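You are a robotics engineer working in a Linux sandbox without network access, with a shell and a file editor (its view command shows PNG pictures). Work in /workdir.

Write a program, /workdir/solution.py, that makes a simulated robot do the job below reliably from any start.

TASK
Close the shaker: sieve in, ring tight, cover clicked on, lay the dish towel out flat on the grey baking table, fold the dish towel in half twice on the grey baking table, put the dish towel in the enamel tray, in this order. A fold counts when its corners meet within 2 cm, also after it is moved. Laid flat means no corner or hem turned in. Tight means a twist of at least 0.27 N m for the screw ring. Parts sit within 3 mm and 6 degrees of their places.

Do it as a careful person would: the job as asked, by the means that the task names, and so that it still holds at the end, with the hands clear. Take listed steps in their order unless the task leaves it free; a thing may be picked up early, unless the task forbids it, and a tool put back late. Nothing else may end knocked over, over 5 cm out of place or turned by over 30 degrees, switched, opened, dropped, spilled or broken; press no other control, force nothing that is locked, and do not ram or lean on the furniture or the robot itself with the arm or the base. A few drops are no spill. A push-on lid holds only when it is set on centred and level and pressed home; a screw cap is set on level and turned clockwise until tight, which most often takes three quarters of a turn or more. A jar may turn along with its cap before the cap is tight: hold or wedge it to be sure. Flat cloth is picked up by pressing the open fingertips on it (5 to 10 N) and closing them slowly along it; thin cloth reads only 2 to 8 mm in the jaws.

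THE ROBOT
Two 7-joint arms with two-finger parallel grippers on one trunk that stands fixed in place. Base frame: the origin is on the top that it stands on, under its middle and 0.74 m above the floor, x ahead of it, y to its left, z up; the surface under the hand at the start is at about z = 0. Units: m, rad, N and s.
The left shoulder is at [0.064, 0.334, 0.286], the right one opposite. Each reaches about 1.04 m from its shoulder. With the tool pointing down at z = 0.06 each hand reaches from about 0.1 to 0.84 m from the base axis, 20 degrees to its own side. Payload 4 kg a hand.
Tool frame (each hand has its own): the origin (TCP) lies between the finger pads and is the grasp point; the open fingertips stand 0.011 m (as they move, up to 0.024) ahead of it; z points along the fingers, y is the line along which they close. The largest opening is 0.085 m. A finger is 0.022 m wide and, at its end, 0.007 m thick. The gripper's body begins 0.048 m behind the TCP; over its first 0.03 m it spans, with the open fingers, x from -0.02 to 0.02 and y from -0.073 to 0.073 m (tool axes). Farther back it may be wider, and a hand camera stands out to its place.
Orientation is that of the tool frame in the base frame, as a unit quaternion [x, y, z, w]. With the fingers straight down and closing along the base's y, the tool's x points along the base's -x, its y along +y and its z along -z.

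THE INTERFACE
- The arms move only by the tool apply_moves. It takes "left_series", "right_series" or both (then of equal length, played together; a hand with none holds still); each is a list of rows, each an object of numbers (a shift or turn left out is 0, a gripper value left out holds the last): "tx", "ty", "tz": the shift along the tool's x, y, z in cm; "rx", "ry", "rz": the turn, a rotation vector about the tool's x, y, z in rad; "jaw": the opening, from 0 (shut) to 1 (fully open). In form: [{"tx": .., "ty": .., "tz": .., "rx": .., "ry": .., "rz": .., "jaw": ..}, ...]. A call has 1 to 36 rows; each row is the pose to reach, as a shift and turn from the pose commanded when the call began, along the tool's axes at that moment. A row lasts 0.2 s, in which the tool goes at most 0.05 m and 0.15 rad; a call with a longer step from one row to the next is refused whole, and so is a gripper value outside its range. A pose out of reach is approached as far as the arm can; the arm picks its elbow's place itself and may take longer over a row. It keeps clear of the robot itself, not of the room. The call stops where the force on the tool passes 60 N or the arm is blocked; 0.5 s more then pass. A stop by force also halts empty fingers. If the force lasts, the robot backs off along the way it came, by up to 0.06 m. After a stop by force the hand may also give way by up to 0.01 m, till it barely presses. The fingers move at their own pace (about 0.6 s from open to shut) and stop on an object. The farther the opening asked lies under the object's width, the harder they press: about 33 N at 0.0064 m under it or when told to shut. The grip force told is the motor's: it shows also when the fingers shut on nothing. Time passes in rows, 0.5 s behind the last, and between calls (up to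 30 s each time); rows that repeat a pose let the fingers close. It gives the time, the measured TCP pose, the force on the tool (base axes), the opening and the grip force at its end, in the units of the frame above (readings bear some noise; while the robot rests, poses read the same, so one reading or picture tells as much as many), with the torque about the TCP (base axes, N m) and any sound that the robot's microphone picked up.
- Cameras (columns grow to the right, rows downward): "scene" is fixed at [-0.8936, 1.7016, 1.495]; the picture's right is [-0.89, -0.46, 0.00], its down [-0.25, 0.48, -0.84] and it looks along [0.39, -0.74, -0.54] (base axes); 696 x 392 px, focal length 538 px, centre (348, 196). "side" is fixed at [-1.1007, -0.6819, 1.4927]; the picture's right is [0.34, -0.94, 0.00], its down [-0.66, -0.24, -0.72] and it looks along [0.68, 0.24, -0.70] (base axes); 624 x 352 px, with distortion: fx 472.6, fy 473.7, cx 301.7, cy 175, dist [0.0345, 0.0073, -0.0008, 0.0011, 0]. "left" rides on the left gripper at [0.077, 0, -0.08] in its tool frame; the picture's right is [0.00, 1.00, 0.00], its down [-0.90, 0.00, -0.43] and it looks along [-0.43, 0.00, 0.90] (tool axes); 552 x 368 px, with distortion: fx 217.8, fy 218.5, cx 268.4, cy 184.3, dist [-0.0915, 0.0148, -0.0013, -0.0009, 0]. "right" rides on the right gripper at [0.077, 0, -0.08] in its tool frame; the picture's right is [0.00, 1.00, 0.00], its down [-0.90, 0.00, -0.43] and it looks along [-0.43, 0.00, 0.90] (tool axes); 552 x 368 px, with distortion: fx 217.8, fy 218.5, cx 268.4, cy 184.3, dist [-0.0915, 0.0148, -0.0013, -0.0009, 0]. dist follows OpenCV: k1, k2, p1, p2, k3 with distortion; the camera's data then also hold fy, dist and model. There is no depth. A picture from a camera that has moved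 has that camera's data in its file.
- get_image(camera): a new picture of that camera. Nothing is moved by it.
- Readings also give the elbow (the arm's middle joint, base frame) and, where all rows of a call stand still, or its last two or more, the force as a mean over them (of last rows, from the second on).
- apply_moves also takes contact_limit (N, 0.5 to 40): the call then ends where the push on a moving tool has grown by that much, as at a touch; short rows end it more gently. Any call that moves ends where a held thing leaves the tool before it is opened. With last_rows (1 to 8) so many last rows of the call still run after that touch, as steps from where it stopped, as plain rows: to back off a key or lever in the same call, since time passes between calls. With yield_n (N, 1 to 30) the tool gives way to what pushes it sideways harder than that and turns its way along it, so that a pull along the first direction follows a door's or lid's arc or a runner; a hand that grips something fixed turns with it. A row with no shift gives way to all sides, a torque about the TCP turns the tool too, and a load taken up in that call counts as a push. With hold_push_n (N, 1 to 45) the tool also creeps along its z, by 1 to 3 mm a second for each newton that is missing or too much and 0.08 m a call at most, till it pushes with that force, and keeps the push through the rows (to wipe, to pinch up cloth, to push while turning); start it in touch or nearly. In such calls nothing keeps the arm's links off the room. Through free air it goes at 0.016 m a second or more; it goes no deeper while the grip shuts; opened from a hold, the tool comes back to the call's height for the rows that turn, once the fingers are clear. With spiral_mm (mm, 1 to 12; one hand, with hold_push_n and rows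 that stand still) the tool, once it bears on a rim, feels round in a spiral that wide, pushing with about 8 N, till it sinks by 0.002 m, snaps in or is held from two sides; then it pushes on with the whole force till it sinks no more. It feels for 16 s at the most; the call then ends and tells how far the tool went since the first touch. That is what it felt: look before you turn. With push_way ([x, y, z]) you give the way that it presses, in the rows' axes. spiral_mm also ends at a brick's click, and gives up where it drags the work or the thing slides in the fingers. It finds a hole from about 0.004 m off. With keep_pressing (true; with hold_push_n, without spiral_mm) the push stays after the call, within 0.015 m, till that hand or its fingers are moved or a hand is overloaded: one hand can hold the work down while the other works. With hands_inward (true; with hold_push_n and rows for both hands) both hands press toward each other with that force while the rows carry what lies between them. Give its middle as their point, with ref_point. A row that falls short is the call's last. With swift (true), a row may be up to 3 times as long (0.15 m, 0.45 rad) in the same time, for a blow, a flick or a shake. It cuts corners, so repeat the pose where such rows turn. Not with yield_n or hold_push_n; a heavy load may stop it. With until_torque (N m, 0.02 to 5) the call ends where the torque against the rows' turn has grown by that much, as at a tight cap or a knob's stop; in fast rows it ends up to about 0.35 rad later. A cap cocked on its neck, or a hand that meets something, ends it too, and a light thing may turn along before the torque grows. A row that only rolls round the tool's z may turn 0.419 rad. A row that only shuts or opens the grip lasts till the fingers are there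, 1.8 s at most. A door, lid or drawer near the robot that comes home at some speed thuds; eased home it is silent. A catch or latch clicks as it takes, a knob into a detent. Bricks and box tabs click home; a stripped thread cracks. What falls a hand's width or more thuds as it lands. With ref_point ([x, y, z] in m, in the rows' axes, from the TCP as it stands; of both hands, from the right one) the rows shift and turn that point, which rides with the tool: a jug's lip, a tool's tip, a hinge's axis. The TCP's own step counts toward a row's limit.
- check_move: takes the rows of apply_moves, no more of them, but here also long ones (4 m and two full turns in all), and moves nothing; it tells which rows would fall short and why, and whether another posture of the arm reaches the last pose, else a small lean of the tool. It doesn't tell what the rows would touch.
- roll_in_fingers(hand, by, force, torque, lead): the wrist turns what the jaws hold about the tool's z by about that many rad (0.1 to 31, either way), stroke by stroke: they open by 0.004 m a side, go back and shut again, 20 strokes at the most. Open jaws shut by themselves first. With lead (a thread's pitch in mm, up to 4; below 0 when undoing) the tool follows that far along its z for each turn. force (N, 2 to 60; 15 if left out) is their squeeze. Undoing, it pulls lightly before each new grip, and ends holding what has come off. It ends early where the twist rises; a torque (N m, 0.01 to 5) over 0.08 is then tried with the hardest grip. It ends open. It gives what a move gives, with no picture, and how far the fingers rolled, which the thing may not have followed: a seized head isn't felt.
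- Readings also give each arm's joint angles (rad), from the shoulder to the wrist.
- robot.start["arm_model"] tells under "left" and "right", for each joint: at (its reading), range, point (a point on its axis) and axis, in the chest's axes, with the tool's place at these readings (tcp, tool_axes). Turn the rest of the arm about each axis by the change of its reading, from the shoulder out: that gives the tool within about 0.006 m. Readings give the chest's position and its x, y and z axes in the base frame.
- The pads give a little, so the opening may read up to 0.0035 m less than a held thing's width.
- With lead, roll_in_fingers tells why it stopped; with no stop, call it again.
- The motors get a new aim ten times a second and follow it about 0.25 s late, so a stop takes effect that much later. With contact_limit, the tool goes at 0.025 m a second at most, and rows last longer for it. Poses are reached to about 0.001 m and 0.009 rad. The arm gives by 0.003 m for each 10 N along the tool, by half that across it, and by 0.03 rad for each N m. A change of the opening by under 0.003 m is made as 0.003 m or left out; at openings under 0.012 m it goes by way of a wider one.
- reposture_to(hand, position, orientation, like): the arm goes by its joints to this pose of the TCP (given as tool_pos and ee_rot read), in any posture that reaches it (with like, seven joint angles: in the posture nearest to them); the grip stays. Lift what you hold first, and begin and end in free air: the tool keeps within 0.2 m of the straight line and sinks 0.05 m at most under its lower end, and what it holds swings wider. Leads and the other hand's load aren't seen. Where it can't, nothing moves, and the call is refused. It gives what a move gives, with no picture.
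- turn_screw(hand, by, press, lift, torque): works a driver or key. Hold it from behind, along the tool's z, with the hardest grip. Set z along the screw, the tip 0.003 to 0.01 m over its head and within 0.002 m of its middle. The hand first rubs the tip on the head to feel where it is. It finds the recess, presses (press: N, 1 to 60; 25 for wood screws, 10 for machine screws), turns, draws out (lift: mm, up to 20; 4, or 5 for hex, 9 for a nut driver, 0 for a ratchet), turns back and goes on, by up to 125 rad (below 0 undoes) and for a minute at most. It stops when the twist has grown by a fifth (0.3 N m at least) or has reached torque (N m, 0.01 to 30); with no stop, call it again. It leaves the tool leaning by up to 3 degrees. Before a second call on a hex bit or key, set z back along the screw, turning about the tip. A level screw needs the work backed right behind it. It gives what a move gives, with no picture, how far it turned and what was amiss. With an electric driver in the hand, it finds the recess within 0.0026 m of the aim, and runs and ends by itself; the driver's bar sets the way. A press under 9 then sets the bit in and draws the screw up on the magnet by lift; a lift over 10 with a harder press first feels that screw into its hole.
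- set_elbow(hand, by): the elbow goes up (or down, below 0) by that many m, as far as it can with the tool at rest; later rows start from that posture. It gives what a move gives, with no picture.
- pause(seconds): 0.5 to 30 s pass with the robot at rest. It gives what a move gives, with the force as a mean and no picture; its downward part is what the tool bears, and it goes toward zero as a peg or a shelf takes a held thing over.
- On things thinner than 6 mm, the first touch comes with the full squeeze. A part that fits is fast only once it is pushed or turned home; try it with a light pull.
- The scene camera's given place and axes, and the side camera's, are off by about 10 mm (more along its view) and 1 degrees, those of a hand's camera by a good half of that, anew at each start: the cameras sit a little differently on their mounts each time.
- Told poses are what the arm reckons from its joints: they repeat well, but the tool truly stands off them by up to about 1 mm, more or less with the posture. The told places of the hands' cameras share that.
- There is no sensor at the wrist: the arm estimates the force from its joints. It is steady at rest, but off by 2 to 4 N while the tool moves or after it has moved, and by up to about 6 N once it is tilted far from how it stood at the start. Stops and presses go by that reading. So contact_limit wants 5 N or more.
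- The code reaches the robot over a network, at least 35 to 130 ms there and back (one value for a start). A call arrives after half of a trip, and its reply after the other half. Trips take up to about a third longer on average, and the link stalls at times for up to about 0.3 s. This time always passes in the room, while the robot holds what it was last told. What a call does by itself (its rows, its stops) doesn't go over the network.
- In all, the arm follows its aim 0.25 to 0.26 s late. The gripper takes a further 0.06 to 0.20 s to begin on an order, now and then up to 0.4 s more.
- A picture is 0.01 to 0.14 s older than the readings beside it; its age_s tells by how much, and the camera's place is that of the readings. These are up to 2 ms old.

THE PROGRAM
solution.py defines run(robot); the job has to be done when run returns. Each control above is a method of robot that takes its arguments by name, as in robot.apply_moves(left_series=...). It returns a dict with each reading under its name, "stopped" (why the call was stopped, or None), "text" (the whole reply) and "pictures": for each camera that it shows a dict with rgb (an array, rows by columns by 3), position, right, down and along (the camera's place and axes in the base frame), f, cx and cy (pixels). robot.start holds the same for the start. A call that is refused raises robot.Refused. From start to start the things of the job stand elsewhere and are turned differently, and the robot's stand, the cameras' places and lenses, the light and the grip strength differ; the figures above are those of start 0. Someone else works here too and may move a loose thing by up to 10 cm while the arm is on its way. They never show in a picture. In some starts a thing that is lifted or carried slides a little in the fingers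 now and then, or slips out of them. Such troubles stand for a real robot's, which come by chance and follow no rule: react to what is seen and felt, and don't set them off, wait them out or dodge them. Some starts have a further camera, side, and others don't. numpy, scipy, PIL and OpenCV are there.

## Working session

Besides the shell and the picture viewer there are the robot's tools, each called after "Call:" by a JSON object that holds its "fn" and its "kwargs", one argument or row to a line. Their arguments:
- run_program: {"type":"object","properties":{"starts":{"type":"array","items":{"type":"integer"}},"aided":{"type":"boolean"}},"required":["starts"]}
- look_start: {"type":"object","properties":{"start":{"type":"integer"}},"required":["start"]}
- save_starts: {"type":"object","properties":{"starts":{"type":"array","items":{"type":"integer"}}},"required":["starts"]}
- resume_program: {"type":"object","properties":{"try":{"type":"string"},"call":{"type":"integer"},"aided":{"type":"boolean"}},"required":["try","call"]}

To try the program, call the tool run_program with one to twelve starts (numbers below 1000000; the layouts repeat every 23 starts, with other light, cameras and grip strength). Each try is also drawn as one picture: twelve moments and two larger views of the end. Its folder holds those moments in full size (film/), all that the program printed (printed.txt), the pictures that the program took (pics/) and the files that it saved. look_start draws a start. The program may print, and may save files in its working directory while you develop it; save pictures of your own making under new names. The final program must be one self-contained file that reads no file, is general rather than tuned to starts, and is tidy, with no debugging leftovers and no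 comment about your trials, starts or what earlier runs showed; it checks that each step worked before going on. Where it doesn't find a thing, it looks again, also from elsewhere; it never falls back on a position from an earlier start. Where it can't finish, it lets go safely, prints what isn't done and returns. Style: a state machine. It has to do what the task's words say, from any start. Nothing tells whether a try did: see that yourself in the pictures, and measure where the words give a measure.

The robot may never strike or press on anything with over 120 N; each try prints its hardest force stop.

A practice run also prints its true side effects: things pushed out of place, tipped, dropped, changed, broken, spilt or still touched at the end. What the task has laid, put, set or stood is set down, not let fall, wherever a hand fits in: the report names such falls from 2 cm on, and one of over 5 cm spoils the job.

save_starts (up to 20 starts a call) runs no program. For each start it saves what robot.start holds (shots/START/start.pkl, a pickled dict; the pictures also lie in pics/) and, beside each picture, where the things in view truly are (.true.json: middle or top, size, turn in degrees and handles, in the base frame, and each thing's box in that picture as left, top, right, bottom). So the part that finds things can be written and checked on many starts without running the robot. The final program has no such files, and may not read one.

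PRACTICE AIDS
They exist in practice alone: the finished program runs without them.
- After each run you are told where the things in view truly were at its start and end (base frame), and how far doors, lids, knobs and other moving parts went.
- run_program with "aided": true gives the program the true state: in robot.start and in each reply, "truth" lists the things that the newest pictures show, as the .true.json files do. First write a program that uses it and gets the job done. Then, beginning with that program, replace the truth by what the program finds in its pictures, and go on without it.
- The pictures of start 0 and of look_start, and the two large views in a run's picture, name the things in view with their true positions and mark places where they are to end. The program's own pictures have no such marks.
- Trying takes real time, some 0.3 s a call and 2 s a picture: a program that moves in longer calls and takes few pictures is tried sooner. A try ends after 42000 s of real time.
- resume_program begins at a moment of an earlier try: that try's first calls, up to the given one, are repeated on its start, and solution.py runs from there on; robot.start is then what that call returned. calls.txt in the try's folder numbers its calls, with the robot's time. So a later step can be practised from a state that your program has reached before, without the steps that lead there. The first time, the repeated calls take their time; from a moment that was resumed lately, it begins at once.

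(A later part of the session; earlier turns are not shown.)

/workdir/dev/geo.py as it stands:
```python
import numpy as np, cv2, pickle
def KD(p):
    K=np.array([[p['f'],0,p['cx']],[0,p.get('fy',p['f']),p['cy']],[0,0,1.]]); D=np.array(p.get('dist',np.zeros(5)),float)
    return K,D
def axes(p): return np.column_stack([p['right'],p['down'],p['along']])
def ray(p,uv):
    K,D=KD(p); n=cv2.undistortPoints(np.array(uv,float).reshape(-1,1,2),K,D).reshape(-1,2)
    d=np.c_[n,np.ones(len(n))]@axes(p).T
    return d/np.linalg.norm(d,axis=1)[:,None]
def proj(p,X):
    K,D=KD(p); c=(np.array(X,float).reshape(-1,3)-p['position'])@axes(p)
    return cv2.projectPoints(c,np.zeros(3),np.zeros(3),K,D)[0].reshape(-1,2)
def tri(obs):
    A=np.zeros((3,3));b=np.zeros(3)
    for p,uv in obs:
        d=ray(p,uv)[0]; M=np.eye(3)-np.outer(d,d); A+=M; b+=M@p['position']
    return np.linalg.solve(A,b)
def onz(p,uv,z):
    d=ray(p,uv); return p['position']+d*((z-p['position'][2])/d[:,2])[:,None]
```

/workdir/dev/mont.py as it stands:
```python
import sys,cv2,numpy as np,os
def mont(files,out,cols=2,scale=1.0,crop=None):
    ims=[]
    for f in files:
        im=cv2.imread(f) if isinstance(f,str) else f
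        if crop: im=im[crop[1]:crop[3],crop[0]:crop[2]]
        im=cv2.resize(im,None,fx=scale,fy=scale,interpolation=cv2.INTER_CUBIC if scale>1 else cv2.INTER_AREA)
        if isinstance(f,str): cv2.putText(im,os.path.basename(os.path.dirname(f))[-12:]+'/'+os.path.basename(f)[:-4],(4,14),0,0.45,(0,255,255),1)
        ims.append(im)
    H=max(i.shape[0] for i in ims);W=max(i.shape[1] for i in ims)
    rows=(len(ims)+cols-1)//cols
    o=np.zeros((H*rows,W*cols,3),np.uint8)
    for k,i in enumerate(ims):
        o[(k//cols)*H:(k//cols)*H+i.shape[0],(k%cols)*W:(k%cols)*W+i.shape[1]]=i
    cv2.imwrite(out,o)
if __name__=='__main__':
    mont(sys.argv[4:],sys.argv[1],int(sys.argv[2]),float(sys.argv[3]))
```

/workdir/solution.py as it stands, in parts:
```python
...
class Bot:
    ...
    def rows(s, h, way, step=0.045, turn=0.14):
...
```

```bash
cd /workdir; for d in runs/005*; do echo $d; stat -c '%y %n' $d/solution.py $d/a0.png $d/a8.png $d/film.png; done; cut -c1-250 runs/005_start0/printed.txt | head -40; cut -c1-250 runs/005_start2/printed.txt | head -24;  python3 dev/mont.py v/m.png 4 0.8 runs/005_start{0,2,7,10}/a{0,1,2,3}.png
```

```text
runs/005_start0
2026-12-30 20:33:16.690306432 +0000 runs/005_start0/solution.py
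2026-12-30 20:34:16.507203948 +0000 runs/005_start0/a0.png
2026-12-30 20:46:48.891170160 +0000 runs/005_start0/a8.png
1970-01-01 00:00:00.000000000 +0000 runs/005_start0/film.png
runs/005_start10
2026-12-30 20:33:15.907136109 +0000 runs/005_start10/solution.py
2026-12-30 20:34:15.415203997 +0000 runs/005_start10/a0.png
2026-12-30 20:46:13.467171750 +0000 runs/005_start10/a8.png
1970-01-01 00:00:00.000000000 +0000 runs/005_start10/film.png
runs/005_start2
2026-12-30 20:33:16.712149254 +0000 runs/005_start2/solution.py
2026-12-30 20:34:12.511204128 +0000 runs/005_start2/a0.png
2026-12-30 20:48:00.639166937 +0000 runs/005_start2/a8.png
1970-01-01 00:00:00.000000000 +0000 runs/005_start2/film.png
runs/005_start7
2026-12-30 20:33:16.814407764 +0000 runs/005_start7/solution.py
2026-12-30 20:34:09.387204268 +0000 runs/005_start7/a0.png
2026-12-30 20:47:56.539167122 +0000 runs/005_start7/a8.png
1970-01-01 00:00:00.000000000 +0000 runs/005_start7/film.png
jump t=8.1 real 30.7  ('l', [0.4501, 0.2499, 0.2994], [0.0, 0.3, 1.2], 0.0851, 0.0)
    q [0.2  0.23 0.   1.62 0.   1.29 0.  ] 0.0 [0.225, 0.23, 0.035, 1.62, -0.01, 1.293, 0.014]
jump t=16.1 real 23.5  ('r', [0.3273, -0.2566, 0.2501], [-0.1, 0.3, 1.2], 0.0851, 0.2)
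    q [ 0.26 -0.   -0.    2.06 -0.    1.08  0.  ] 0.0 [0.426, -0.003, 0.162, 2.061, 0.0, 1.087, 0.003]
pic a0 real 3.4 {'centre': [0.241, -0.214, 0.027], 'top_z': 0.088, 'own_corners': [[0.339, -0.291, 0.001], [0.203, -0.223, 0.001], [0.115, -0.237, 0.003], [0.339, -0.244, 0.043]], 'lies_open': 0.16}
move t=18.5 real 7.9  ('r', [0.3286, -0.2567, 0.0893], [-1.1, -0.1, 0.1], 0.06, 0.1)
move t=19.4 real 11.8  ('r', [0.3278, -0.2575, 0.024], [-0.6, -0.6, 0.3], 0.0605, 0.4)
raw t=23.0 real 76.1  ('r', [0.3289, -0.2566, 0.0263], [0.3, 1.0, 6.0], 0.0032, 32.8)
move t=27.7 real 88.2  ('r', [0.3812, 0.0002, 0.5975], [-2.8, 2.4, -0.6], 0.0032, 33.0) ('l', [0.4202, 0.3005, 0.2513], [0.4, -0.2, -1.2], 0.0851, 0.0)
raw t=29.1 real 22.5  ('r', [0.3808, -0.0003, 0.5976], [-3.1, 2.2, -0.2], 0.0032, 32.7)
pic a1 real 2.3 {'centre': [0.387, 0.017, 0.331], 'top_z': 0.614, 'own_corners': [[0.402, 0.02, 0.613], [0.4, 0.02, 0.138], [0.378, 0.013, 0.042], [0.369, 0.063, 0.375]], 'lies_open': 0.09}
move t=32.2 real 57.2  ('r', [0.4193, -0.38, 0.3582], [-0.2, 0.4, 1.6], 0.0032, 32.9) ('l', [0.4489, -0.0005, 0.3001], [-1.1, 1.0, -0.3], 0.0851, 0.1)
pic a2 real 1.8 {'centre': [0.403, -0.305, 0.121], 'top_z': 0.366, 'own_corners': [[0.45, -0.385, 0.349], [0.449, -0.196, 0.001], [0.449, -0.172, 0.001], [0.394, -0.287, 0.153]], 'lies_open': 0.18}
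A 2
move t=34.6 real 39.2  ('l', [0.4465, -0.1895, 0.0896], [-0.6, 0.0, 1.0], 0.0397, 0.0)
move t=35.7 real 20.3  ('l', [0.4472, -0.19, 0.0282], [0.0, 0.8, 2.8], 0.0397, 0.1)
raw t=43.0 real 128.4  ('l', [0.4467, -0.1916, 0.0288], [-1.3, 1.1, 6.9], 0.004, 5.0)
pic a3 real 2.2 {'centre': [0.405, -0.303, 0.122], 'top_z': 0.367, 'own_corners': [[0.45, -0.384, 0.349], [0.461, -0.203, 0.001], [0.464, -0.177, 0.001], [0.388, -0.283, 0.156]], 'lies_open': 0.17}
move t=48.0 real 94.6  ('r', [0.4002, -0.4507, 0.2509], [0.3, 0.3, 0.2], 0.0851, 0.0)
move t=52.3 real 55.3  ('l', [0.3792, -0.052, 0.6171], [-0.8, 1.1, -2.0], 0.0035, 4.2) ('r', [0.4203, -0.3998, 0.2493], [-3.6, -0.5, -0.2], 0.0851, 0.1)
raw t=53.6 real 13.4  ('l', [0.3793, -0.0517, 0.6169], [-0.9, 1.1, -1.9], 0.0035, 3.7)
pic a4 real 1.7 {'centre': [0.402, -0.092, 0.419], 'top_z': 0.633, 'own_corners': [[0.457, -0.093, 0.221], [0.403, -0.064, 0.567], [0.411, -0.068, 0.392], [0.394, -0.092, 0.16]], 'lies_open': 0.1}
move t=57.5 real 43.6  ('l', [0.4198, 0.3305, 0.36], [-0.7, 0.3, 0.2], 0.0035, 3.6) ('r', [0.4498, -0.0508, 0.3016], [-0.5, 0.6, -0.4], 0.0851, 0.0)
pic a5 real 1.4 {'centre': [0.449, 0.305, 0.143], 'top_z': 0.355, 'own_corners': [[0.455, 0.253, 0.003], [0.416, 0.329, 0.283], [0.391, 0.34, 0.116], [0.443, 0.155, 0.005]], 'lies_open': 0.13}
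move t=60.9 real 31.3  ('r', [0.4466, 0.239, 0.1096], [-0.5, -1.3, -0.1], 0.04, 0.0)
    | right hand out of reach, approached as far as the arm can: row 10 (row 10: the arm would meet the other arm; short by 0.037 m and 0.087 rad)
move t=61.7 real 7.6  ('r', [0.4466, 0.2389, 0.1087], [-0.3, -1.2, -0.3], 0.04, 0.1)
    | right hand out of reach, approached as far as the arm can: row 1 (row 1: the arm would meet the other arm; short by 0.028 m and 0.035 rad)
raw t=64.2 real 31.2  ('r', [0.4466, 0.2395, 0.092], [-1.2, 0.1, 0.3], 0.0, 26.7)
pic a6 real 1.7 {'centre': [0.452, 0.311, 0.143], 'top_z': 0.355, 'own_corners': [[0.455, 0.253, 0.003], [0.416, 0.333, 0.28], [0.386, 0.347, 0.115], [0.443, 0.156, 0.005]], 'lies_open': 0.14}
move t=65.0 real 9.1  ('l', [0.4198, 0.3304, 0.36], [-0.8, 0.3, 0.2], 0.0035, 4.0) ('r', [0.4467, 0.2396, 0.0925], [-1.2, 0.0, 0.3], 0.0, 26.5)
    | left hand out of reach, approached as far as the arm can: row 1 (row 1: the arm would meet the other arm; short by 0.006 m and 0.017 rad)
    | right hand out of reach, approached as far as the arm can: row 1 (row 1: the arm would meet the other arm; short by 0.018 m and 0.0 rad)
pic a7 real 1.5 {'centre': [0.452, 0.311, 0.144], 'top_z': 0.355, 'own_corners': [[0.455, 0.253, 0.003], [0.416, 0.333, 0.28], [0.386, 0.347, 0.115], [0.443, 0.156, 0.005]], 'lies_open': 0.14}
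pic a8 real 2.0 {'centre': [0.452, 0.311, 0.144], 'top_z': 0.355, 'own_corners': [[0.455, 0.253, 0.003], [0.416, 0.333, 0.28], [0.386, 0.347, 0.115], [0.443, 0.156, 0.005]], 'lies_open': 0.14}
jump t=8.1 real 30.1  ('l', [0.4497, 0.2496, 0.3001], [0.6, -0.1, -0.9], 0.085, 0.1)
    q [ 0.2   0.23  0.    1.62 -0.    1.29  0.  ] 0.0 [0.208, 0.229, 0.012, 1.62, -0.005, 1.292, 0.007]
jump t=15.8 real 20.9  ('r', [0.3137, -0.2743, 0.2502], [2.1, -1.1, 0.3], 0.085, 0.1)
    q [ 0.21 -0.04 -0.    2.1   0.    1.08  0.01] 0.0 [0.298, -0.049, 0.087, 2.105, 0.002, 1.082, 0.005]
pic a0 real 2.6 {'centre': [0.242, -0.225, 0.029], 'top_z': 0.081, 'own_corners': [[0.319, -0.31, 0.001], [0.211, -0.21, 0.001], [0.09, -0.17, 0.001], [0.323, -0.282, 0.038]], 'lies_open': 0.16}
move t=18.3 real 6.7  ('r', [0.3126, -0.275, 0.0892], [2.1, 0.3, -1.3], 0.0605, 0.0)
move t=19.3 real 14.9  ('r', [0.3142, -0.2742, 0.024], [-0.1, 0.4, 1.5], 0.0605, 0.2)
raw t=22.6 real 70.6  ('r', [0.3154, -0.2736, 0.0287], [2.1, 0.2, 9.4], 0.0074, 19.8)
move t=27.8 real 110.2  ('r', [0.3838, 0.0027, 0.5958], [0.9, 0.3, -0.8], 0.0039, 6.9) ('l', [0.4198, 0.3011, 0.2501], [0.2, -0.5, 0.2], 0.085, 0.0)
raw t=29.1 real 28.0  ('r', [0.3839, 0.0024, 0.5954], [1.0, 0.3, -0.8], 0.0039, 7.3)
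pic a1 real 2.8 {'centre': [0.392, 0.012, 0.381], 'top_z': 0.623, 'own_corners': [[0.407, 0.026, 0.602], [0.406, 0.042, 0.145], [0.449, -0.014, 0.131], [0.411, 0.021, 0.613]], 'lies_open': 0.07}
move t=32.9 real 68.8  ('r', [0.4198, -0.3798, 0.36], [0.2, 1.1, 1.0], 0.0039, 7.1) ('l', [0.4506, -0.0005, 0.2998], [-0.8, 0.9, 1.1], 0.085, 0.1)
pic a2 real 2.7 {'centre': [0.389, -0.339, 0.166], 'top_z': 0.385, 'own_corners': [[0.448, -0.385, 0.341], [0.444, -0.202, 0.001], [0.378, -0.257, 0.001], [0.454, -0.39, 0.349]], 'lies_open': 0.12}
A 1
move t=35.1 real 39.2  ('l', [0.4416, -0.2193, 0.0897], [0.1, -0.2, 1.2], 0.041, 0.2)
move t=36.1 real 17.7  ('l', [0.4412, -0.2205, 0.0277], [-1.5, -1.1, 0.5], 0.041, 0.1)
raw t=43.2 real 131.9  ('l', [0.4439, -0.2219, 0.0281], [0.1, -1.6, 7.0], 0.0047, 5.8)
pic a3 real 2.6 {'centre': [0.393, -0.337, 0.165], 'top_z': 0.385, 'own_corners': [[0.448, -0.385, 0.341], [0.444, -0.215, 0.012], [0.378, -0.257, 0.001], [0.454, -0.39, 0.349]], 'lies_open': 0.13}
move t=48.1 real 95.2 stopped in row 8 (right hand): the force on the tool passed its limit at 67 N (the readings are from after the stop) (hand on the other arm); the commanded pose is now the measured one ('r', [0.4241, -0.3243, 0.1488], [1.1, -3.2
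    | stops so far: 1, the hardest at 67 N
    | stopped in row 8 (right hand): the force on the tool passed its limit at 67 N (the readings are from after the stop) (hand on the other arm); the commanded pose is now the measured one
move t=52.8 real 68.3  ('l', [0.3789, -0.058, 0.6065], [-1.1, -13.2, -16.5], 0.0012, 35.6) ('r', [0.4214, -0.3934, 0.2576], [-0.1, 13.5, 13.7], 0.0035, 36.2)
    | stops so far: 1, the hardest at 67 N
raw t=54.2 real 18.5  ('l', [0.3789, -0.058, 0.6065], [-1.1, -13.2, -16.5], 0.0012, 35.8)
```

View /workdir/v/m.png

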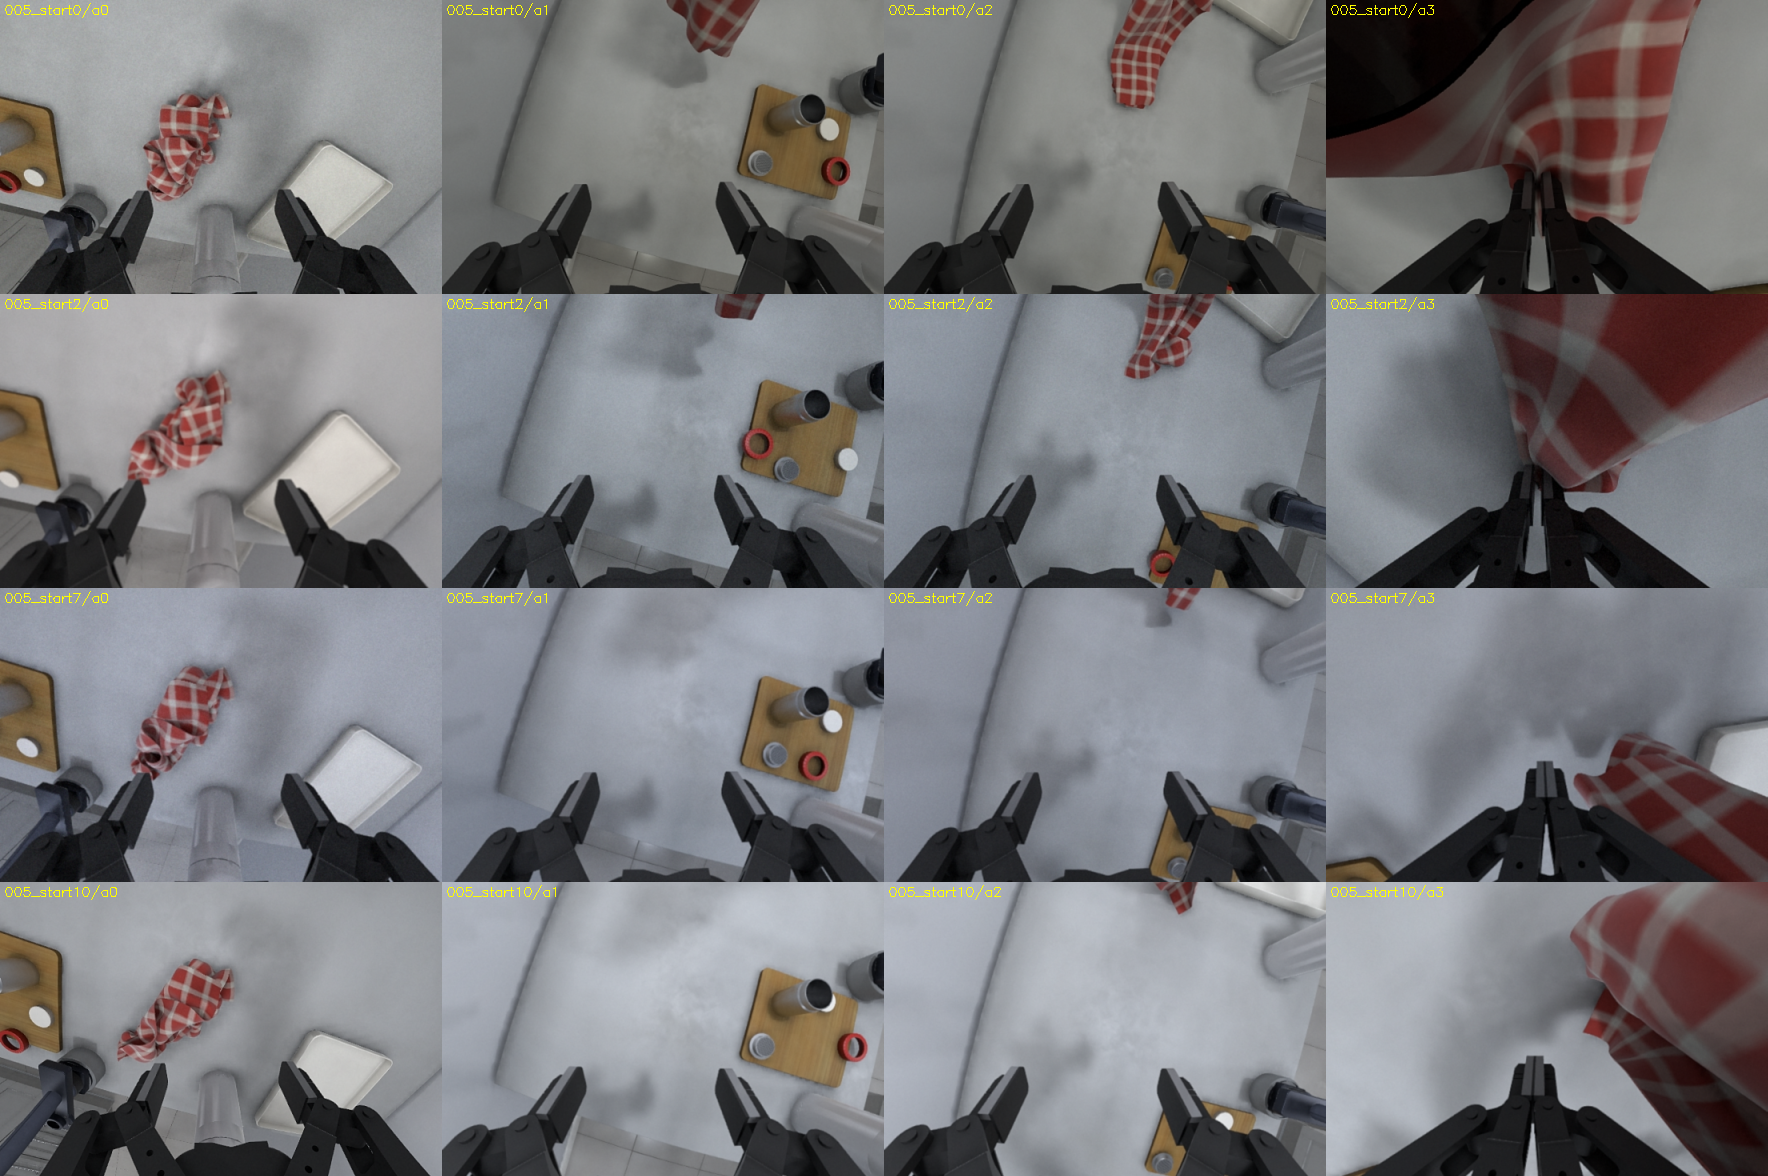

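```bash
cd /workdir; which gcc cc g++ clang tcc; cat > dev/lib2.py <<'E'
import math, time, pickle, os
import numpy as np, cv2
from scipy.spatial.transform import Rotation as Rot
from scipy.optimize import least_squares
PI=math.pi
DOWN = np.diag([-1.0, 1.0, -1.0])
def rz(a): return Rot.from_rotvec([0,0,a]).as_matrix()
def ry(a): return Rot.from_rotvec([0,a,0]).as_matrix()
def rx(a): return Rot.from_rotvec([a,0,0]).as_matrix()
def down(yaw=0.0, pitch=0.0): return rz(yaw) @ DOWN @ ry(pitch)
def unit(v): v=np.array(v,float); return v/np.linalg.norm(v)
CAM_T=np.array([0.077,0,-0.08]); CAM_PITCH=0.4455
SH={'left':np.array([0.06,0.33]),'right':np.array([0.06,-0.33])}
SG={'left':1,'right':-1}; OTHER={'left':'right','right':'left'}
def inward(h,pitch=PI/2,turn=0): return down(PI-SG[h]*PI/2+turn,pitch)
def natyaw(h,p,yaw,bias=0):
    az=math.atan2(p[1]-SH[h][1],p[0]-SH[h][0])+PI+bias
    return az+((yaw-az+PI/2)%PI-PI/2)
class Kin:
    def __init__(s, start, h):
        m=start['arm_model'][h]; c=np.array(start['chest position'])
        s.at=np.array(m['at']); s.rng=np.array(m['range']); s.pt=np.array(m['point'])+c
        s.ax=np.array(m['axis']); s.ax/=np.linalg.norm(s.ax,axis=1)[:,None]
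        s.tcp=np.array(m['tcp'])+c; s.R=Rot.from_matrix(np.array(m['tool_axes']).T).as_matrix()
    def fk(s,q):
        R=np.eye(3); t=np.zeros(3); pts=[]
        Rs=Rot.from_rotvec(s.ax*(np.array(q)-s.at)[:,None]).as_matrix()
        for i in range(7):
            pts.append(R@s.pt[i]+t)
            t=t+R@(s.pt[i]-Rs[i]@s.pt[i]); R=R@Rs[i]
        return R@s.tcp+t, R@s.R, np.array(pts)
    def ik(s,p,R,seeds=3):
        best=None; rng=np.random.default_rng(0)
        az=math.atan2(p[1]-s.pt[0][1],p[0]-s.pt[0][0])
        for k in range(seeds):
            q0=np.array([az*s.ax[0][2],0.5,0,1.6,0,1.0,[0,2,-2][k%3]])
            lo,hi=s.rng[:,0]+0.05,s.rng[:,1]-0.05; lo[5]=0.05
            q0=np.clip(q0,lo+.01,hi-.01)
            def f(q):
                a,A,_=s.fk(q)
                return np.r_[(a-p)*10,Rot.from_matrix(A.T@R).as_rotvec()*3,q*[0,0.002,0.02,0,0.004,0,0.002]]
            r=least_squares(f,q0,bounds=(lo,hi))
            if best is None or r.cost<best.cost: best=r
        return best.x,np.linalg.norm(best.fun[:6])/10
def tip_ahead(w): return 0.011+0.013*(1-(w/0.085)**2)
def A(p=None,R=None,jaw=None): return (None if p is None else np.array(p,float),R,jaw)
class Bot:
    def __init__(s, robot):
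        s.r = robot; s.last = robot.start; s.n=0
        st=robot.start if 'arm_model' in robot.start else pickle.load(open('/workdir/shots/0/start.pkl','rb'))
        s.kin={h:Kin(st,h) for h in('left','right')}
        s.truth=robot.start.get('truth'); s.f=open('log.txt','a',buffering=1)
    def say(s,*a): print(*a,file=s.f)
    def thing(s,name): return next((t for t in s.truth if t['name']==name),None)
    def corners(s): return np.array(s.thing('dish towel')['own_corners'])
    def pose(s, h): return np.array(s.last[h+'_tool_pos']), Rot.from_quat(s.last[h+'_ee_rot']).as_matrix()
    def take(s, res):
        s.n+=1
        if 'left_tool_pos' in res: s.last = res
        if res.get('truth'): s.truth=res['truth']
        return res
    def log(s,tag,res,hs,t):
        s.say(s.n,tag,'t=%.1f(%d)'%(res['time'],time.time()-t),*['%s %s F%s w%.4f g%.0f'%(h[0],np.round(s.pose(h)[0],3).tolist(), res[h+'_force'], res[h+'_gripper_width'],res[h+'_gripper_force']) for h in hs])
        for l in res['text'].split('\n'):
            if not l.startswith(('time:','left_','right_','chest','left joints','right joints','stops so')): s.say('    |',l)
    def raw(s,**k):
        t=time.time(); res=s.take(s.r.apply_moves(**k)); s.log('raw',res,[h for h in('left','right') if h+'_series' in k],t); return res
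    def go(s,*keys,step=0.046,turn=0.135,**opts):
        hs=sorted({h for k in keys for h in k if h in SG})
        cur={h:s.pose(h) for h in hs}; rows={h:[] for h in hs}
        for ki,k in enumerate(keys):
            seg={}; n=k.get('rows',1)
            for h in hs:
                p,R=cur[h]; q,Q,j=k.get(h,(None,None,None))
                q=p if q is None else q; Q=R if Q is None else Q
                rv=Rot.from_matrix(R.T@Q).as_rotvec(); seg[h]=(p,R,q,rv,j); cur[h]=(q,Q)
                n=max(n,math.ceil(max(np.linalg.norm(q-p)/k.get('step',step),np.linalg.norm(rv)/turn)))
            w=[1.0]*n
            if n>=3 and ki==len(keys)-1: w=w[:-1]+[0.7,0.3]
            if n>=3 and ki==0: w=[0.3,0.7]+w[1:]
            for u in np.cumsum(w)/sum(w):
                for h in hs:
                    p,R,q,rv,j=seg[h]; rows[h].append((p+(q-p)*u,R@Rot.from_rotvec(rv*u).as_matrix(),j))
        n=len(rows[hs[0]]); size=math.ceil(n/math.ceil(n/36))
        for k in range(0,n,size):
            args={}
            for h in hs:
                p0,R0=s.pose(h); out=[]
                for p,R,j in rows[h][k:k+size]:
                    d=dict(zip(('tx','ty','tz','rx','ry','rz'),map(float,np.r_[R0.T@(p-p0)*100,Rot.from_matrix(R0.T@R).as_rotvec()])))
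                    if j is not None: d['jaw']=float(j)
                    out.append(d)
                args[h+'_series']=out
            t=time.time(); res=s.take(s.r.apply_moves(**args,**opts)); s.log('go',res,hs,t)
            if res['stopped'] and 'contact_limit' not in opts or 'out of reach' in res['text']:
                s.say(res['left_joint angles'],res['right_joint angles']); s.pic('scene','err'); raise RuntimeError('stopped')
        return res
    def jump(s,h,p,R):
        q,e=s.kin[h].ik(np.array(p,float),R); t=time.time()
        res=s.take(s.r.reposture_to(hand=h,position=[float(v) for v in p],orientation=Rot.from_matrix(R).as_quat().tolist(),like=q.tolist()))
        s.log('jump',res,[h],t); s.say('    q',np.round(q,2),round(e,4),res[h+'_joint angles'])
        return res
    def pic(s, cam, name=''):
        res=s.take(s.r.get_image(camera=cam)); name='p%03d%s%s'%(s.n,cam[0],name)
        d=dict(res['pictures'][cam])
        d['last']={k:v for k,v in s.last.items() if k not in('pictures',)}; d['truth']=res.get('truth')
        pickle.dump(d,open(name+'.pkl','wb')); cv2.imwrite(name+'.png',d['rgb'][:,:,::-1])
        tw=s.thing('dish towel') if s.truth else None
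        s.say(s.n,'pic',name,tw and {k:v for k,v in tw.items() if k not in('name','box','corners','centre')})
        return d
    def pinch(b,w=0.04,push=7,n=2,bias=0,via=True,**spots):
        S={h:(np.array(v[0])[:2],down(natyaw(h,v[0],v[1],bias*SG[h]))) for h,v in spots.items()}
        b.go({h:A([*xy,0.09],R,w/0.085) for h,(xy,R) in S.items()},{h:A([*xy,tip_ahead(w)+0.005],R) for h,(xy,R) in S.items()})
        b.raw(**{h+'_series':[{}]*2+[{'jaw':w/0.085*(1-i/n)} for i in range(1,n+1)] for h in S},hold_push_n=push)
E
cat dev/lib2.py > solution.py; cat >> solution.py <<'E'
X=0.36
def lowest(b,h):
    s=SG[h]
    b.pic(h,'far')
    oc=b.corners(); c=oc[np.argmin(oc[:,2])]
    b.go({h:A([c[0]+0.06,c[1]+s*0.12,max(0.10,c[2]-0.07)],inward(h))}); b.pic(h,'side')
    b.go({h:A([c[0],c[1]+s*0.08,c[2]+0.018],inward(h))}); b.pic(h,'near')
    oc=b.corners(); c=oc[np.argmin(oc[:,2])]
    b.go({h:A([c[0],c[1]-s*0.003,c[2]+0.018]),'step':0.025},{h:A(jaw=0)})
    b.pic(h,'got')
def run(robot):
    b=Bot(robot)
    oc=b.corners(); m=np.array(b.thing('dish towel')['centre'])
    c=oc[0]; d=unit((m-c)[:2]); g=c[:2]+d*0.03+np.array([d[1],-d[0]])*0.02
    b.jump('left',[0.42,0.3,0.3],inward('left',0.5))
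    b.jump('right',[0.36,-0.22,0.25],down(PI+0.8,0))
    b.pic('right','heap')
    b.pinch(w=0.05,bias=-0.8,right=(g,math.atan2(d[1],d[0])))
    b.go({'right':A([*g,0.2],jaw=0)},{'right':A([X,0,0.72],inward('right')),'left':A([X,0.22,0.2],inward('left'))})
    lowest(b,'left')
    b.go({'left':A([0.42,0.12,0.36]),'right':A([0.42,-0.15,0.45])},{'left':A([0.40,0.06,0.52]),'right':A([0.42,-0.2,0.25])},{'right':A(jaw=1)},{'left':A([X,0,0.72]),'right':A([X,-0.25,0.2])})
    lowest(b,'right')
    b.go({'left':A([0.42,0.2,0.55]),'right':A([0.42,-0.15,0.3])},{'left':A([0.5,0.265,0.36],inward('left',0.7)),'right':A([0.5,-0.265,0.36],inward('right',0.7))})
    b.pic('left','diag');b.pic('right','diag');b.pic('side','diag')
E
```

```text
which: no gcc in (/usr/local/sbin:/usr/local/bin:/usr/sbin:/usr/bin:/sbin:/bin)
which: no cc in (/usr/local/sbin:/usr/local/bin:/usr/sbin:/usr/bin:/sbin:/bin)
which: no g++ in (/usr/local/sbin:/usr/local/bin:/usr/sbin:/usr/bin:/sbin:/bin)
which: no clang in (/usr/local/sbin:/usr/local/bin:/usr/sbin:/usr/bin:/sbin:/bin)
which: no tcc in (/usr/local/sbin:/usr/local/bin:/usr/sbin:/usr/bin:/sbin:/bin)
```

Call:
{"fn": "run_program", "kwargs": {
  "starts": [0,2],
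  "aided": true
}}

```text
start 0: the program crashed; ended at 27 s after 7 calls; force stops 0; side effects: dish towel is still touched; picture: runs/006_start0/film.png
truly, at the start (base frame, m): sieve top middle [0.218, 0.227, 0.022], turned -108.0 degrees; screw ring middle [0.04, 0.197, 0.02], turned 28.0 degrees; dust cover middle [0.08, 0.115, 0.019], turned -90.0 degrees; dish towel middle [0.241, -0.214, 0.027], its own corners [[0.339, -0.291, 0.001], [0.203, -0.223, 0.001], [0.115, -0.237, 0.003], [0.339, -0.244, 0.043]], 16% lying open; grey baking table top [0.33, -0.23, 0.0], turned 90.0 degrees; towel tray top [0.156, -0.574, 0.004], turned -103.0 degrees; enamel tray middle [0.156, -0.574, 0.014], turned -103.0 degrees
truly, at the end (base frame, m): sieve top middle [0.218, 0.227, 0.022], turned -108.0 degrees; screw ring middle [0.04, 0.197, 0.02], turned 28.0 degrees; dust cover middle [0.08, 0.115, 0.019], turned -90.0 degrees; dish towel middle [0.335, -0.012, 0.525], its own corners [[0.352, -0.044, 0.58], [0.388, -0.034, 0.388], [0.336, 0.004, 0.261], [0.356, -0.049, 0.617]], 6% lying open; grey baking table top [0.33, -0.23, 0.0], turned 90.0 degrees; towel tray top [0.156, -0.574, 0.004], turned -103.0 degrees; shaker can middle [0.195, 0.125, 0.055], turned -90.0 degrees; small drying board middle [0.135, 0.16, 0.006], turned -90.0 degrees
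Traceback (most recent call last):
  File "solution.py", line 133, in run
    b.go({'right':A([*g,0.2],jaw=0)},{'right':A([X,0,0.72],inward('right')),'left':A([X,0.22,0.2],inward('left'))})
    ~~~~^^^^^^^^^^^^^^^^^^^^^^^^^^^^^^^^^^^^^^^^^^^^^^^^^^^^^^^^^^^^^^^^^^^^^^^^^^^^^^^^^^^^^^^^^^^^^^^^^^^^^^^^^^^
  File "solution.py", line 96, in go
    s.say(res['left_joint angles'],res['right_joint angles']); s.pic('scene','err'); raise RuntimeError('stopped')
                                                                                     ^^^^^^^^^^^^^^^^^^^^^^^^^^^^^
RuntimeError: stopped

start 2: the program crashed; ended at 32 s after 15 calls; force stops 1, the hardest at 60 N; side effects: dish towel is still touched; picture: runs/006_start2/film.png
truly, at the start (base frame, m): sieve top middle [0.165, 0.235, 0.022], turned -178.0 degrees; screw ring middle [0.239, 0.202, 0.02], turned -97.0 degrees; dust cover middle [0.033, 0.177, 0.019], turned 113.0 degrees; dish towel middle [0.242, -0.225, 0.029], its own corners [[0.319, -0.31, 0.001], [0.211, -0.21, 0.001], [0.09, -0.17, 0.001], [0.323, -0.282, 0.038]], 16% lying open; grey baking table top [0.33, -0.23, 0.0], turned 90.0 degrees; towel tray top [0.171, -0.57, 0.004], turned -112.0 degrees; enamel tray middle [0.171, -0.57, 0.014], turned -112.0 degrees; shaker can middle [0.195, 0.125, 0.055], turned -90.0 degrees
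truly, at the end (base frame, m): sieve top middle [0.165, 0.235, 0.022], turned -178.0 degrees; screw ring middle [0.239, 0.202, 0.02], turned -97.0 degrees; dust cover middle [0.033, 0.177, 0.019], turned 113.0 degrees; dish towel middle [0.342, 0.006, 0.458], its own corners [[0.34, 0.016, 0.178], [0.345, 0.076, 0.477], [0.365, 0.009, 0.68], [0.404, 0.092, 0.284]], 7% lying open; towel tray top [0.171, -0.57, 0.004], turned -112.0 degrees; enamel tray middle [0.171, -0.57, 0.014], turned -112.0 degrees; shaker can middle [0.195, 0.125, 0.055], turned -90.0 degrees
Traceback (most recent call last):
  File "solution.py", line 135, in run
    b.go({'left':A([0.42,0.12,0.36]),'right':A([0.42,-0.15,0.45])},{'left':A([0.40,0.06,0.52]),'right':A([0.42,-0.2,0.25])},{'right':A(jaw=1)},{'left':A([X,0,0.72]),'right':A([X,-0.25,0.2])})
    ~~~~^^^^^^^^^^^^^^^^^^^^^^^^^^^^^^^^^^^^^^^^^^^^^^^^^^^^^^^^^^^^^^^^^^^^^^^^^^^^^^^^^^^^^^^^^^^^^^^^^^^^^^^^^^^^^^^^^^^^^^^^^^^^^^^^^^^^^^^^^^^^^^^^^^^^^^^^^^^^^^^^^^^^^^^^^^^^^^^^^^^^^^^
  File "solution.py", line 96, in go
    s.say(res['left_joint angles'],res['right_joint angles']); s.pic('scene','err'); raise RuntimeError('stopped')
                                                                                     ^^^^^^^^^^^^^^^^^^^^^^^^^^^^^
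RuntimeError: stopped
```

```bash
cd /workdir; cut -c1-220 runs/006_start0/log.txt;  cut -c1-220 runs/006_start2/log.txt | grep -v " go "; python3 dev/mont.py v/m.png 6 0.6 runs/006_start{0,2}/p*.png
```

```text
1 jump t=3.5(9) l [0.42, 0.3, 0.3] F[-0.8, 0.5, -0.5] w0.0851 g0
    q [-0.33  0.22 -0.01  1.76 -0.48  1.36  2.04] 0.0 [-0.325, 0.216, -0.005, 1.765, -0.483, 1.356, 2.04]
2 jump t=12.7(24) r [0.36, -0.22, 0.25] F[-0.6, -0.1, 1.2] w0.0851 g0
    q [ 0.35  0.1  -0.    1.95 -0.    1.09  0.45] 0.0 [0.436, 0.094, 0.098, 1.958, -0.01, 1.089, 0.464]
3 pic p003rheap {'top_z': 0.088, 'own_corners': [[0.339, -0.291, 0.001], [0.203, -0.223, 0.001], [0.115, -0.237, 0.003], [0.339, -0.244, 0.043]], 'lies_open': 0.16}
4 go t=16.5(14) r [0.327, -0.257, 0.025] F[0.1, 0.8, 2.3] w0.0504 g0
5 raw t=23.1(108) r [0.328, -0.257, 0.027] F[0.7, 0.4, 7.0] w0.0051 g6
6 go t=27.2(56) l [0.37, 0.234, 0.218] F[-0.5, 0.8, -2.8] w0.0851 g0 r [0.355, -0.049, 0.616] F[-1.9, 2.0, -0.1] w0.0045 g4
    | the right wrist leant on something, up to 31 N
    | stopped in row 18 (right hand): the arm was blocked (hand on something outside); the commanded pose is now the measured one
[-0.674, 0.796, -0.113, 2.11, -0.929, 1.452, 2.894] [-0.281, 0.054, -0.255, 1.527, -1.267, 1.717, 1.719]
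7 pic p007serr {'top_z': 0.657, 'own_corners': [[0.352, -0.044, 0.58], [0.387, -0.033, 0.387], [0.335, 0.006, 0.261], [0.356, -0.049, 0.617]], 'lies_open': 0.06}
1 jump t=3.2(8) l [0.42, 0.301, 0.3] F[-1.0, -1.0, 0.5] w0.0850 g0
    q [-0.33  0.22 -0.01  1.76 -0.48  1.36  2.04] 0.0 [-0.314, 0.215, 0.014, 1.768, -0.489, 1.356, 2.049]
2 jump t=9.6(16) r [0.36, -0.22, 0.25] F[0.7, -1.7, 2.2] w0.0850 g0
    q [ 0.35  0.1  -0.    1.95  0.    1.09  0.45] 0.0 [0.384, 0.094, 0.044, 1.958, -0.007, 1.087, 0.463]
3 pic p003rheap {'top_z': 0.081, 'own_corners': [[0.319, -0.31, 0.001], [0.211, -0.21, 0.001], [0.09, -0.17, 0.001], [0.323, -0.282, 0.038]], 'lies_open': 0.16}
5 raw t=16.0(45) r [0.312, -0.275, 0.028] F[-0.2, -0.2, 6.8] w0.0043 g36
7 pic p007lfar {'top_z': 0.771, 'own_corners': [[0.373, 0.049, 0.615], [0.358, 0.083, 0.484], [0.336, 0.018, 0.394], [0.356, 0.012, 0.691]], 'lies_open': 0.08}
9 pic p009lside {'top_z': 0.771, 'own_corners': [[0.373, 0.047, 0.615], [0.359, 0.084, 0.482], [0.339, 0.02, 0.392], [0.356, 0.012, 0.691]], 'lies_open': 0.08}
11 pic p011lnear {'top_z': 0.771, 'own_corners': [[0.372, 0.047, 0.615], [0.359, 0.084, 0.482], [0.34, 0.019, 0.392], [0.356, 0.012, 0.691]], 'lies_open': 0.08}
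13 pic p013lgot {'top_z': 0.771, 'own_corners': [[0.372, 0.046, 0.615], [0.361, 0.08, 0.481], [0.34, 0.018, 0.394], [0.356, 0.012, 0.691]], 'lies_open': 0.08}
    | stopped in row 20 (left hand): the force on the tool passed its limit at 60 N (the readings are from after the stop); the commanded pose is now the measured one
[-0.597, -0.021, -0.614, 1.653, -1.618, 1.539, 1.63] [-0.782, 1.007, -0.197, 2.073, -0.892, 1.487, 2.991]
15 pic p015serr {'top_z': 0.732, 'own_corners': [[0.336, 0.023, 0.179], [0.345, 0.075, 0.477], [0.365, 0.009, 0.68], [0.405, 0.09, 0.284]], 'lies_open': 0.06}
```

```bash
cd /workdir; grep -A1 " go " runs/006_start2/log.txt | cut -c1-200 | grep -v pic; python3 dev/mont.py v/m.png 4 0.8 runs/006_start0/p007*.png runs/006_start2/p0{07,09,11,13,15}*.png runs/006_start0/film/11* runs/006_start2/film/11*
```

```text
4 go t=13.3(15) r [0.312, -0.274, 0.026] F[0.9, 0.1, 3.9] w0.0503 g0
5 raw t=16.0(45) r [0.312, -0.275, 0.028] F[-0.2, -0.2, 6.8] w0.0043 g36
6 go t=20.5(78) l [0.36, 0.22, 0.2] F[-1.0, 1.3, 3.6] w0.0850 g0 r [0.359, 0.0, 0.719] F[3.8, 0.1, -2.6] w0.0039 g36
8 go t=22.3(24) l [0.395, 0.137, 0.324] F[-1.7, 0.5, 0.7] w0.0850 g0
10 go t=23.9(22) l [0.336, 0.098, 0.412] F[-3.2, -0.2, 1.2] w0.0850 g0
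12 go t=26.9(43) l [0.34, 0.016, 0.41] F[-3.8, 0.7, 2.3] w0.0016 g36
14 go t=32.2(96) l [0.365, 0.007, 0.696] F[-2.7, 1.5, 0.8] w0.0016 g36 r [0.364, -0.243, 0.204] F[3.7, -0.4, -2.0] w0.0850 g0
    | stopped in row 20 (left hand): the force on the tool passed its limit at 60 N (the readings are from after the stop); the commanded pose is now the measured one
```

View /workdir/v/m.png

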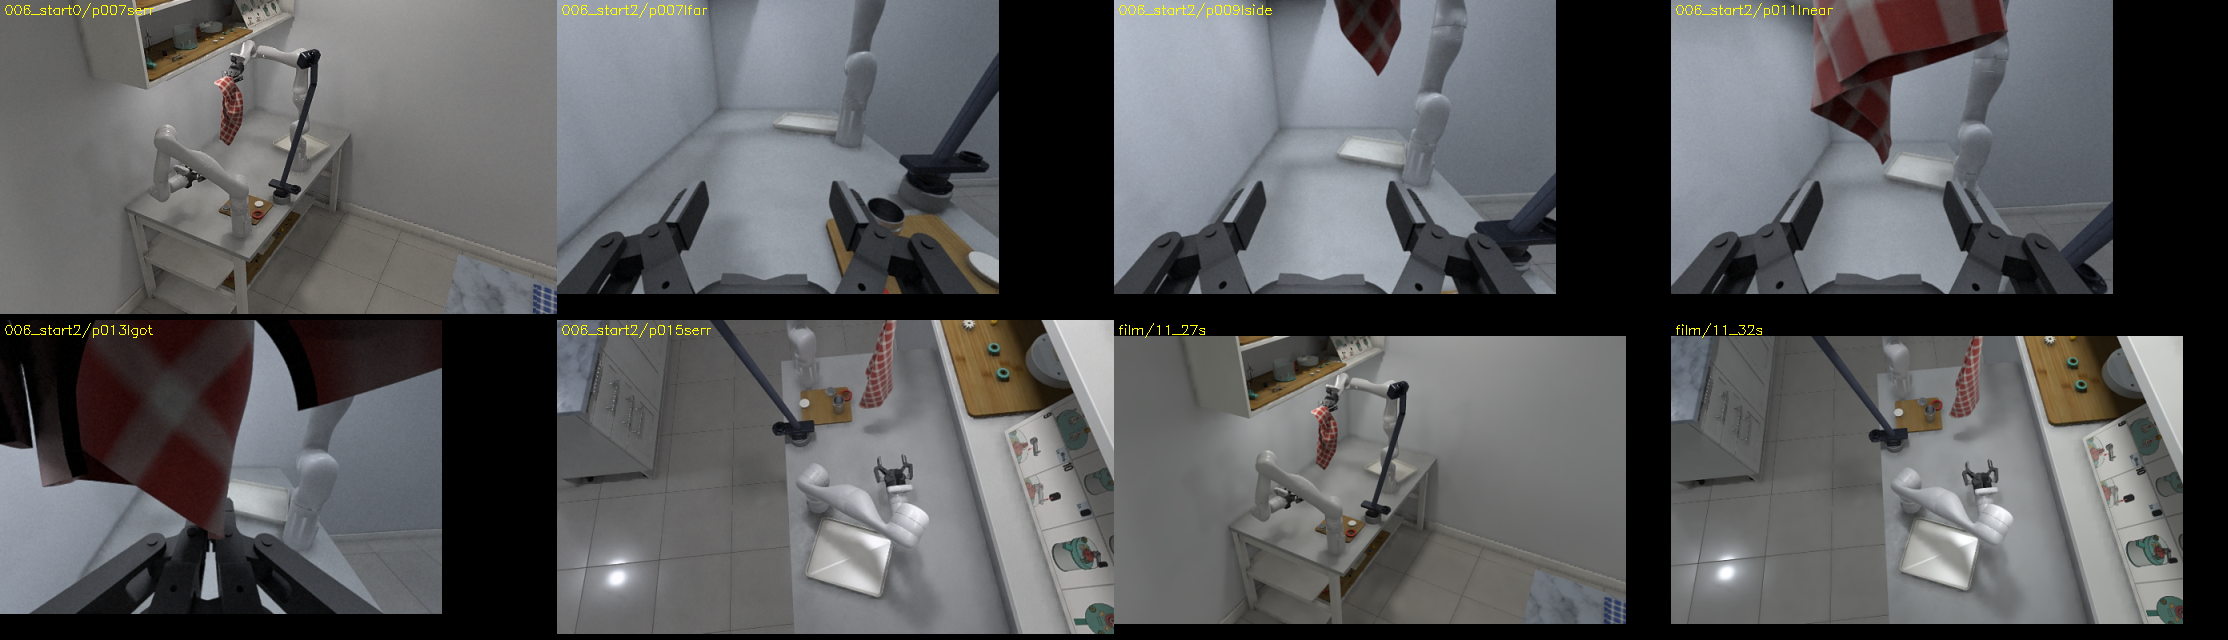

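```bash
cd /workdir; python3 - <<'E'
import sys; sys.path.insert(0,'dev')
from geo import *
p=pickle.load(open('runs/004_start0/a7.pkl','rb'))
for uv in [(215,62),(143,60),(215,50),(210,5),(130,325-0)]:
    d=ray(p,uv)[0]; t=(-0.925-p['position'][1])/d[1]; print(uv,p['position']+t*d)
im=cv2.resize(p['rgb'][:130,100:330,::-1],None,fx=5,fy=5,interpolation=cv2.INTER_CUBIC); cv2.imwrite('v/a.png',im)
def P(i,c): return pickle.load(open(f'shots/{i}/start.pkl','rb'))['pictures'][c]
ims=[im]
for i,c in [(15,'scene'),(14,'scene'),(17,'scene'),(16,'scene')]:
    p=P(i,c); im=cv2.resize(p['rgb'][:,:,::-1],None,fx=3,fy=3,interpolation=cv2.INTER_CUBIC)
    for x,col in [(0.40,(0,0,255)),(0.43,(0,255,0))]:
      for z in (0.76,):
        uv=(proj(p,[[x,y,z] for y in np.linspace(-0.9,0.45,20)])+0.5)*3
        for u in uv: cv2.circle(im,tuple(int(v) for v in u),2,col,-1)
    u=proj(p,[[0.43,0,0.76]])[0]*3; x0=int(max(0,u[0]-280)); y0=int(max(0,u[1]-200))
    ims.append(im[y0:y0+400,x0:x0+560])
from mont import mont
mont(ims[1:],'v/m.png',2)
E
```

```text
(215, 62) [ 0.43437829 -0.925       0.77164231]
(143, 60) [ 0.76451654 -0.925       0.75976125]
(215, 50) [ 0.43393466 -0.925       0.83000324]
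(210, 5) [ 0.45716179 -0.925       1.04827173]
(130, 325) [ 0.92634478 -0.925      -0.56480782]
```

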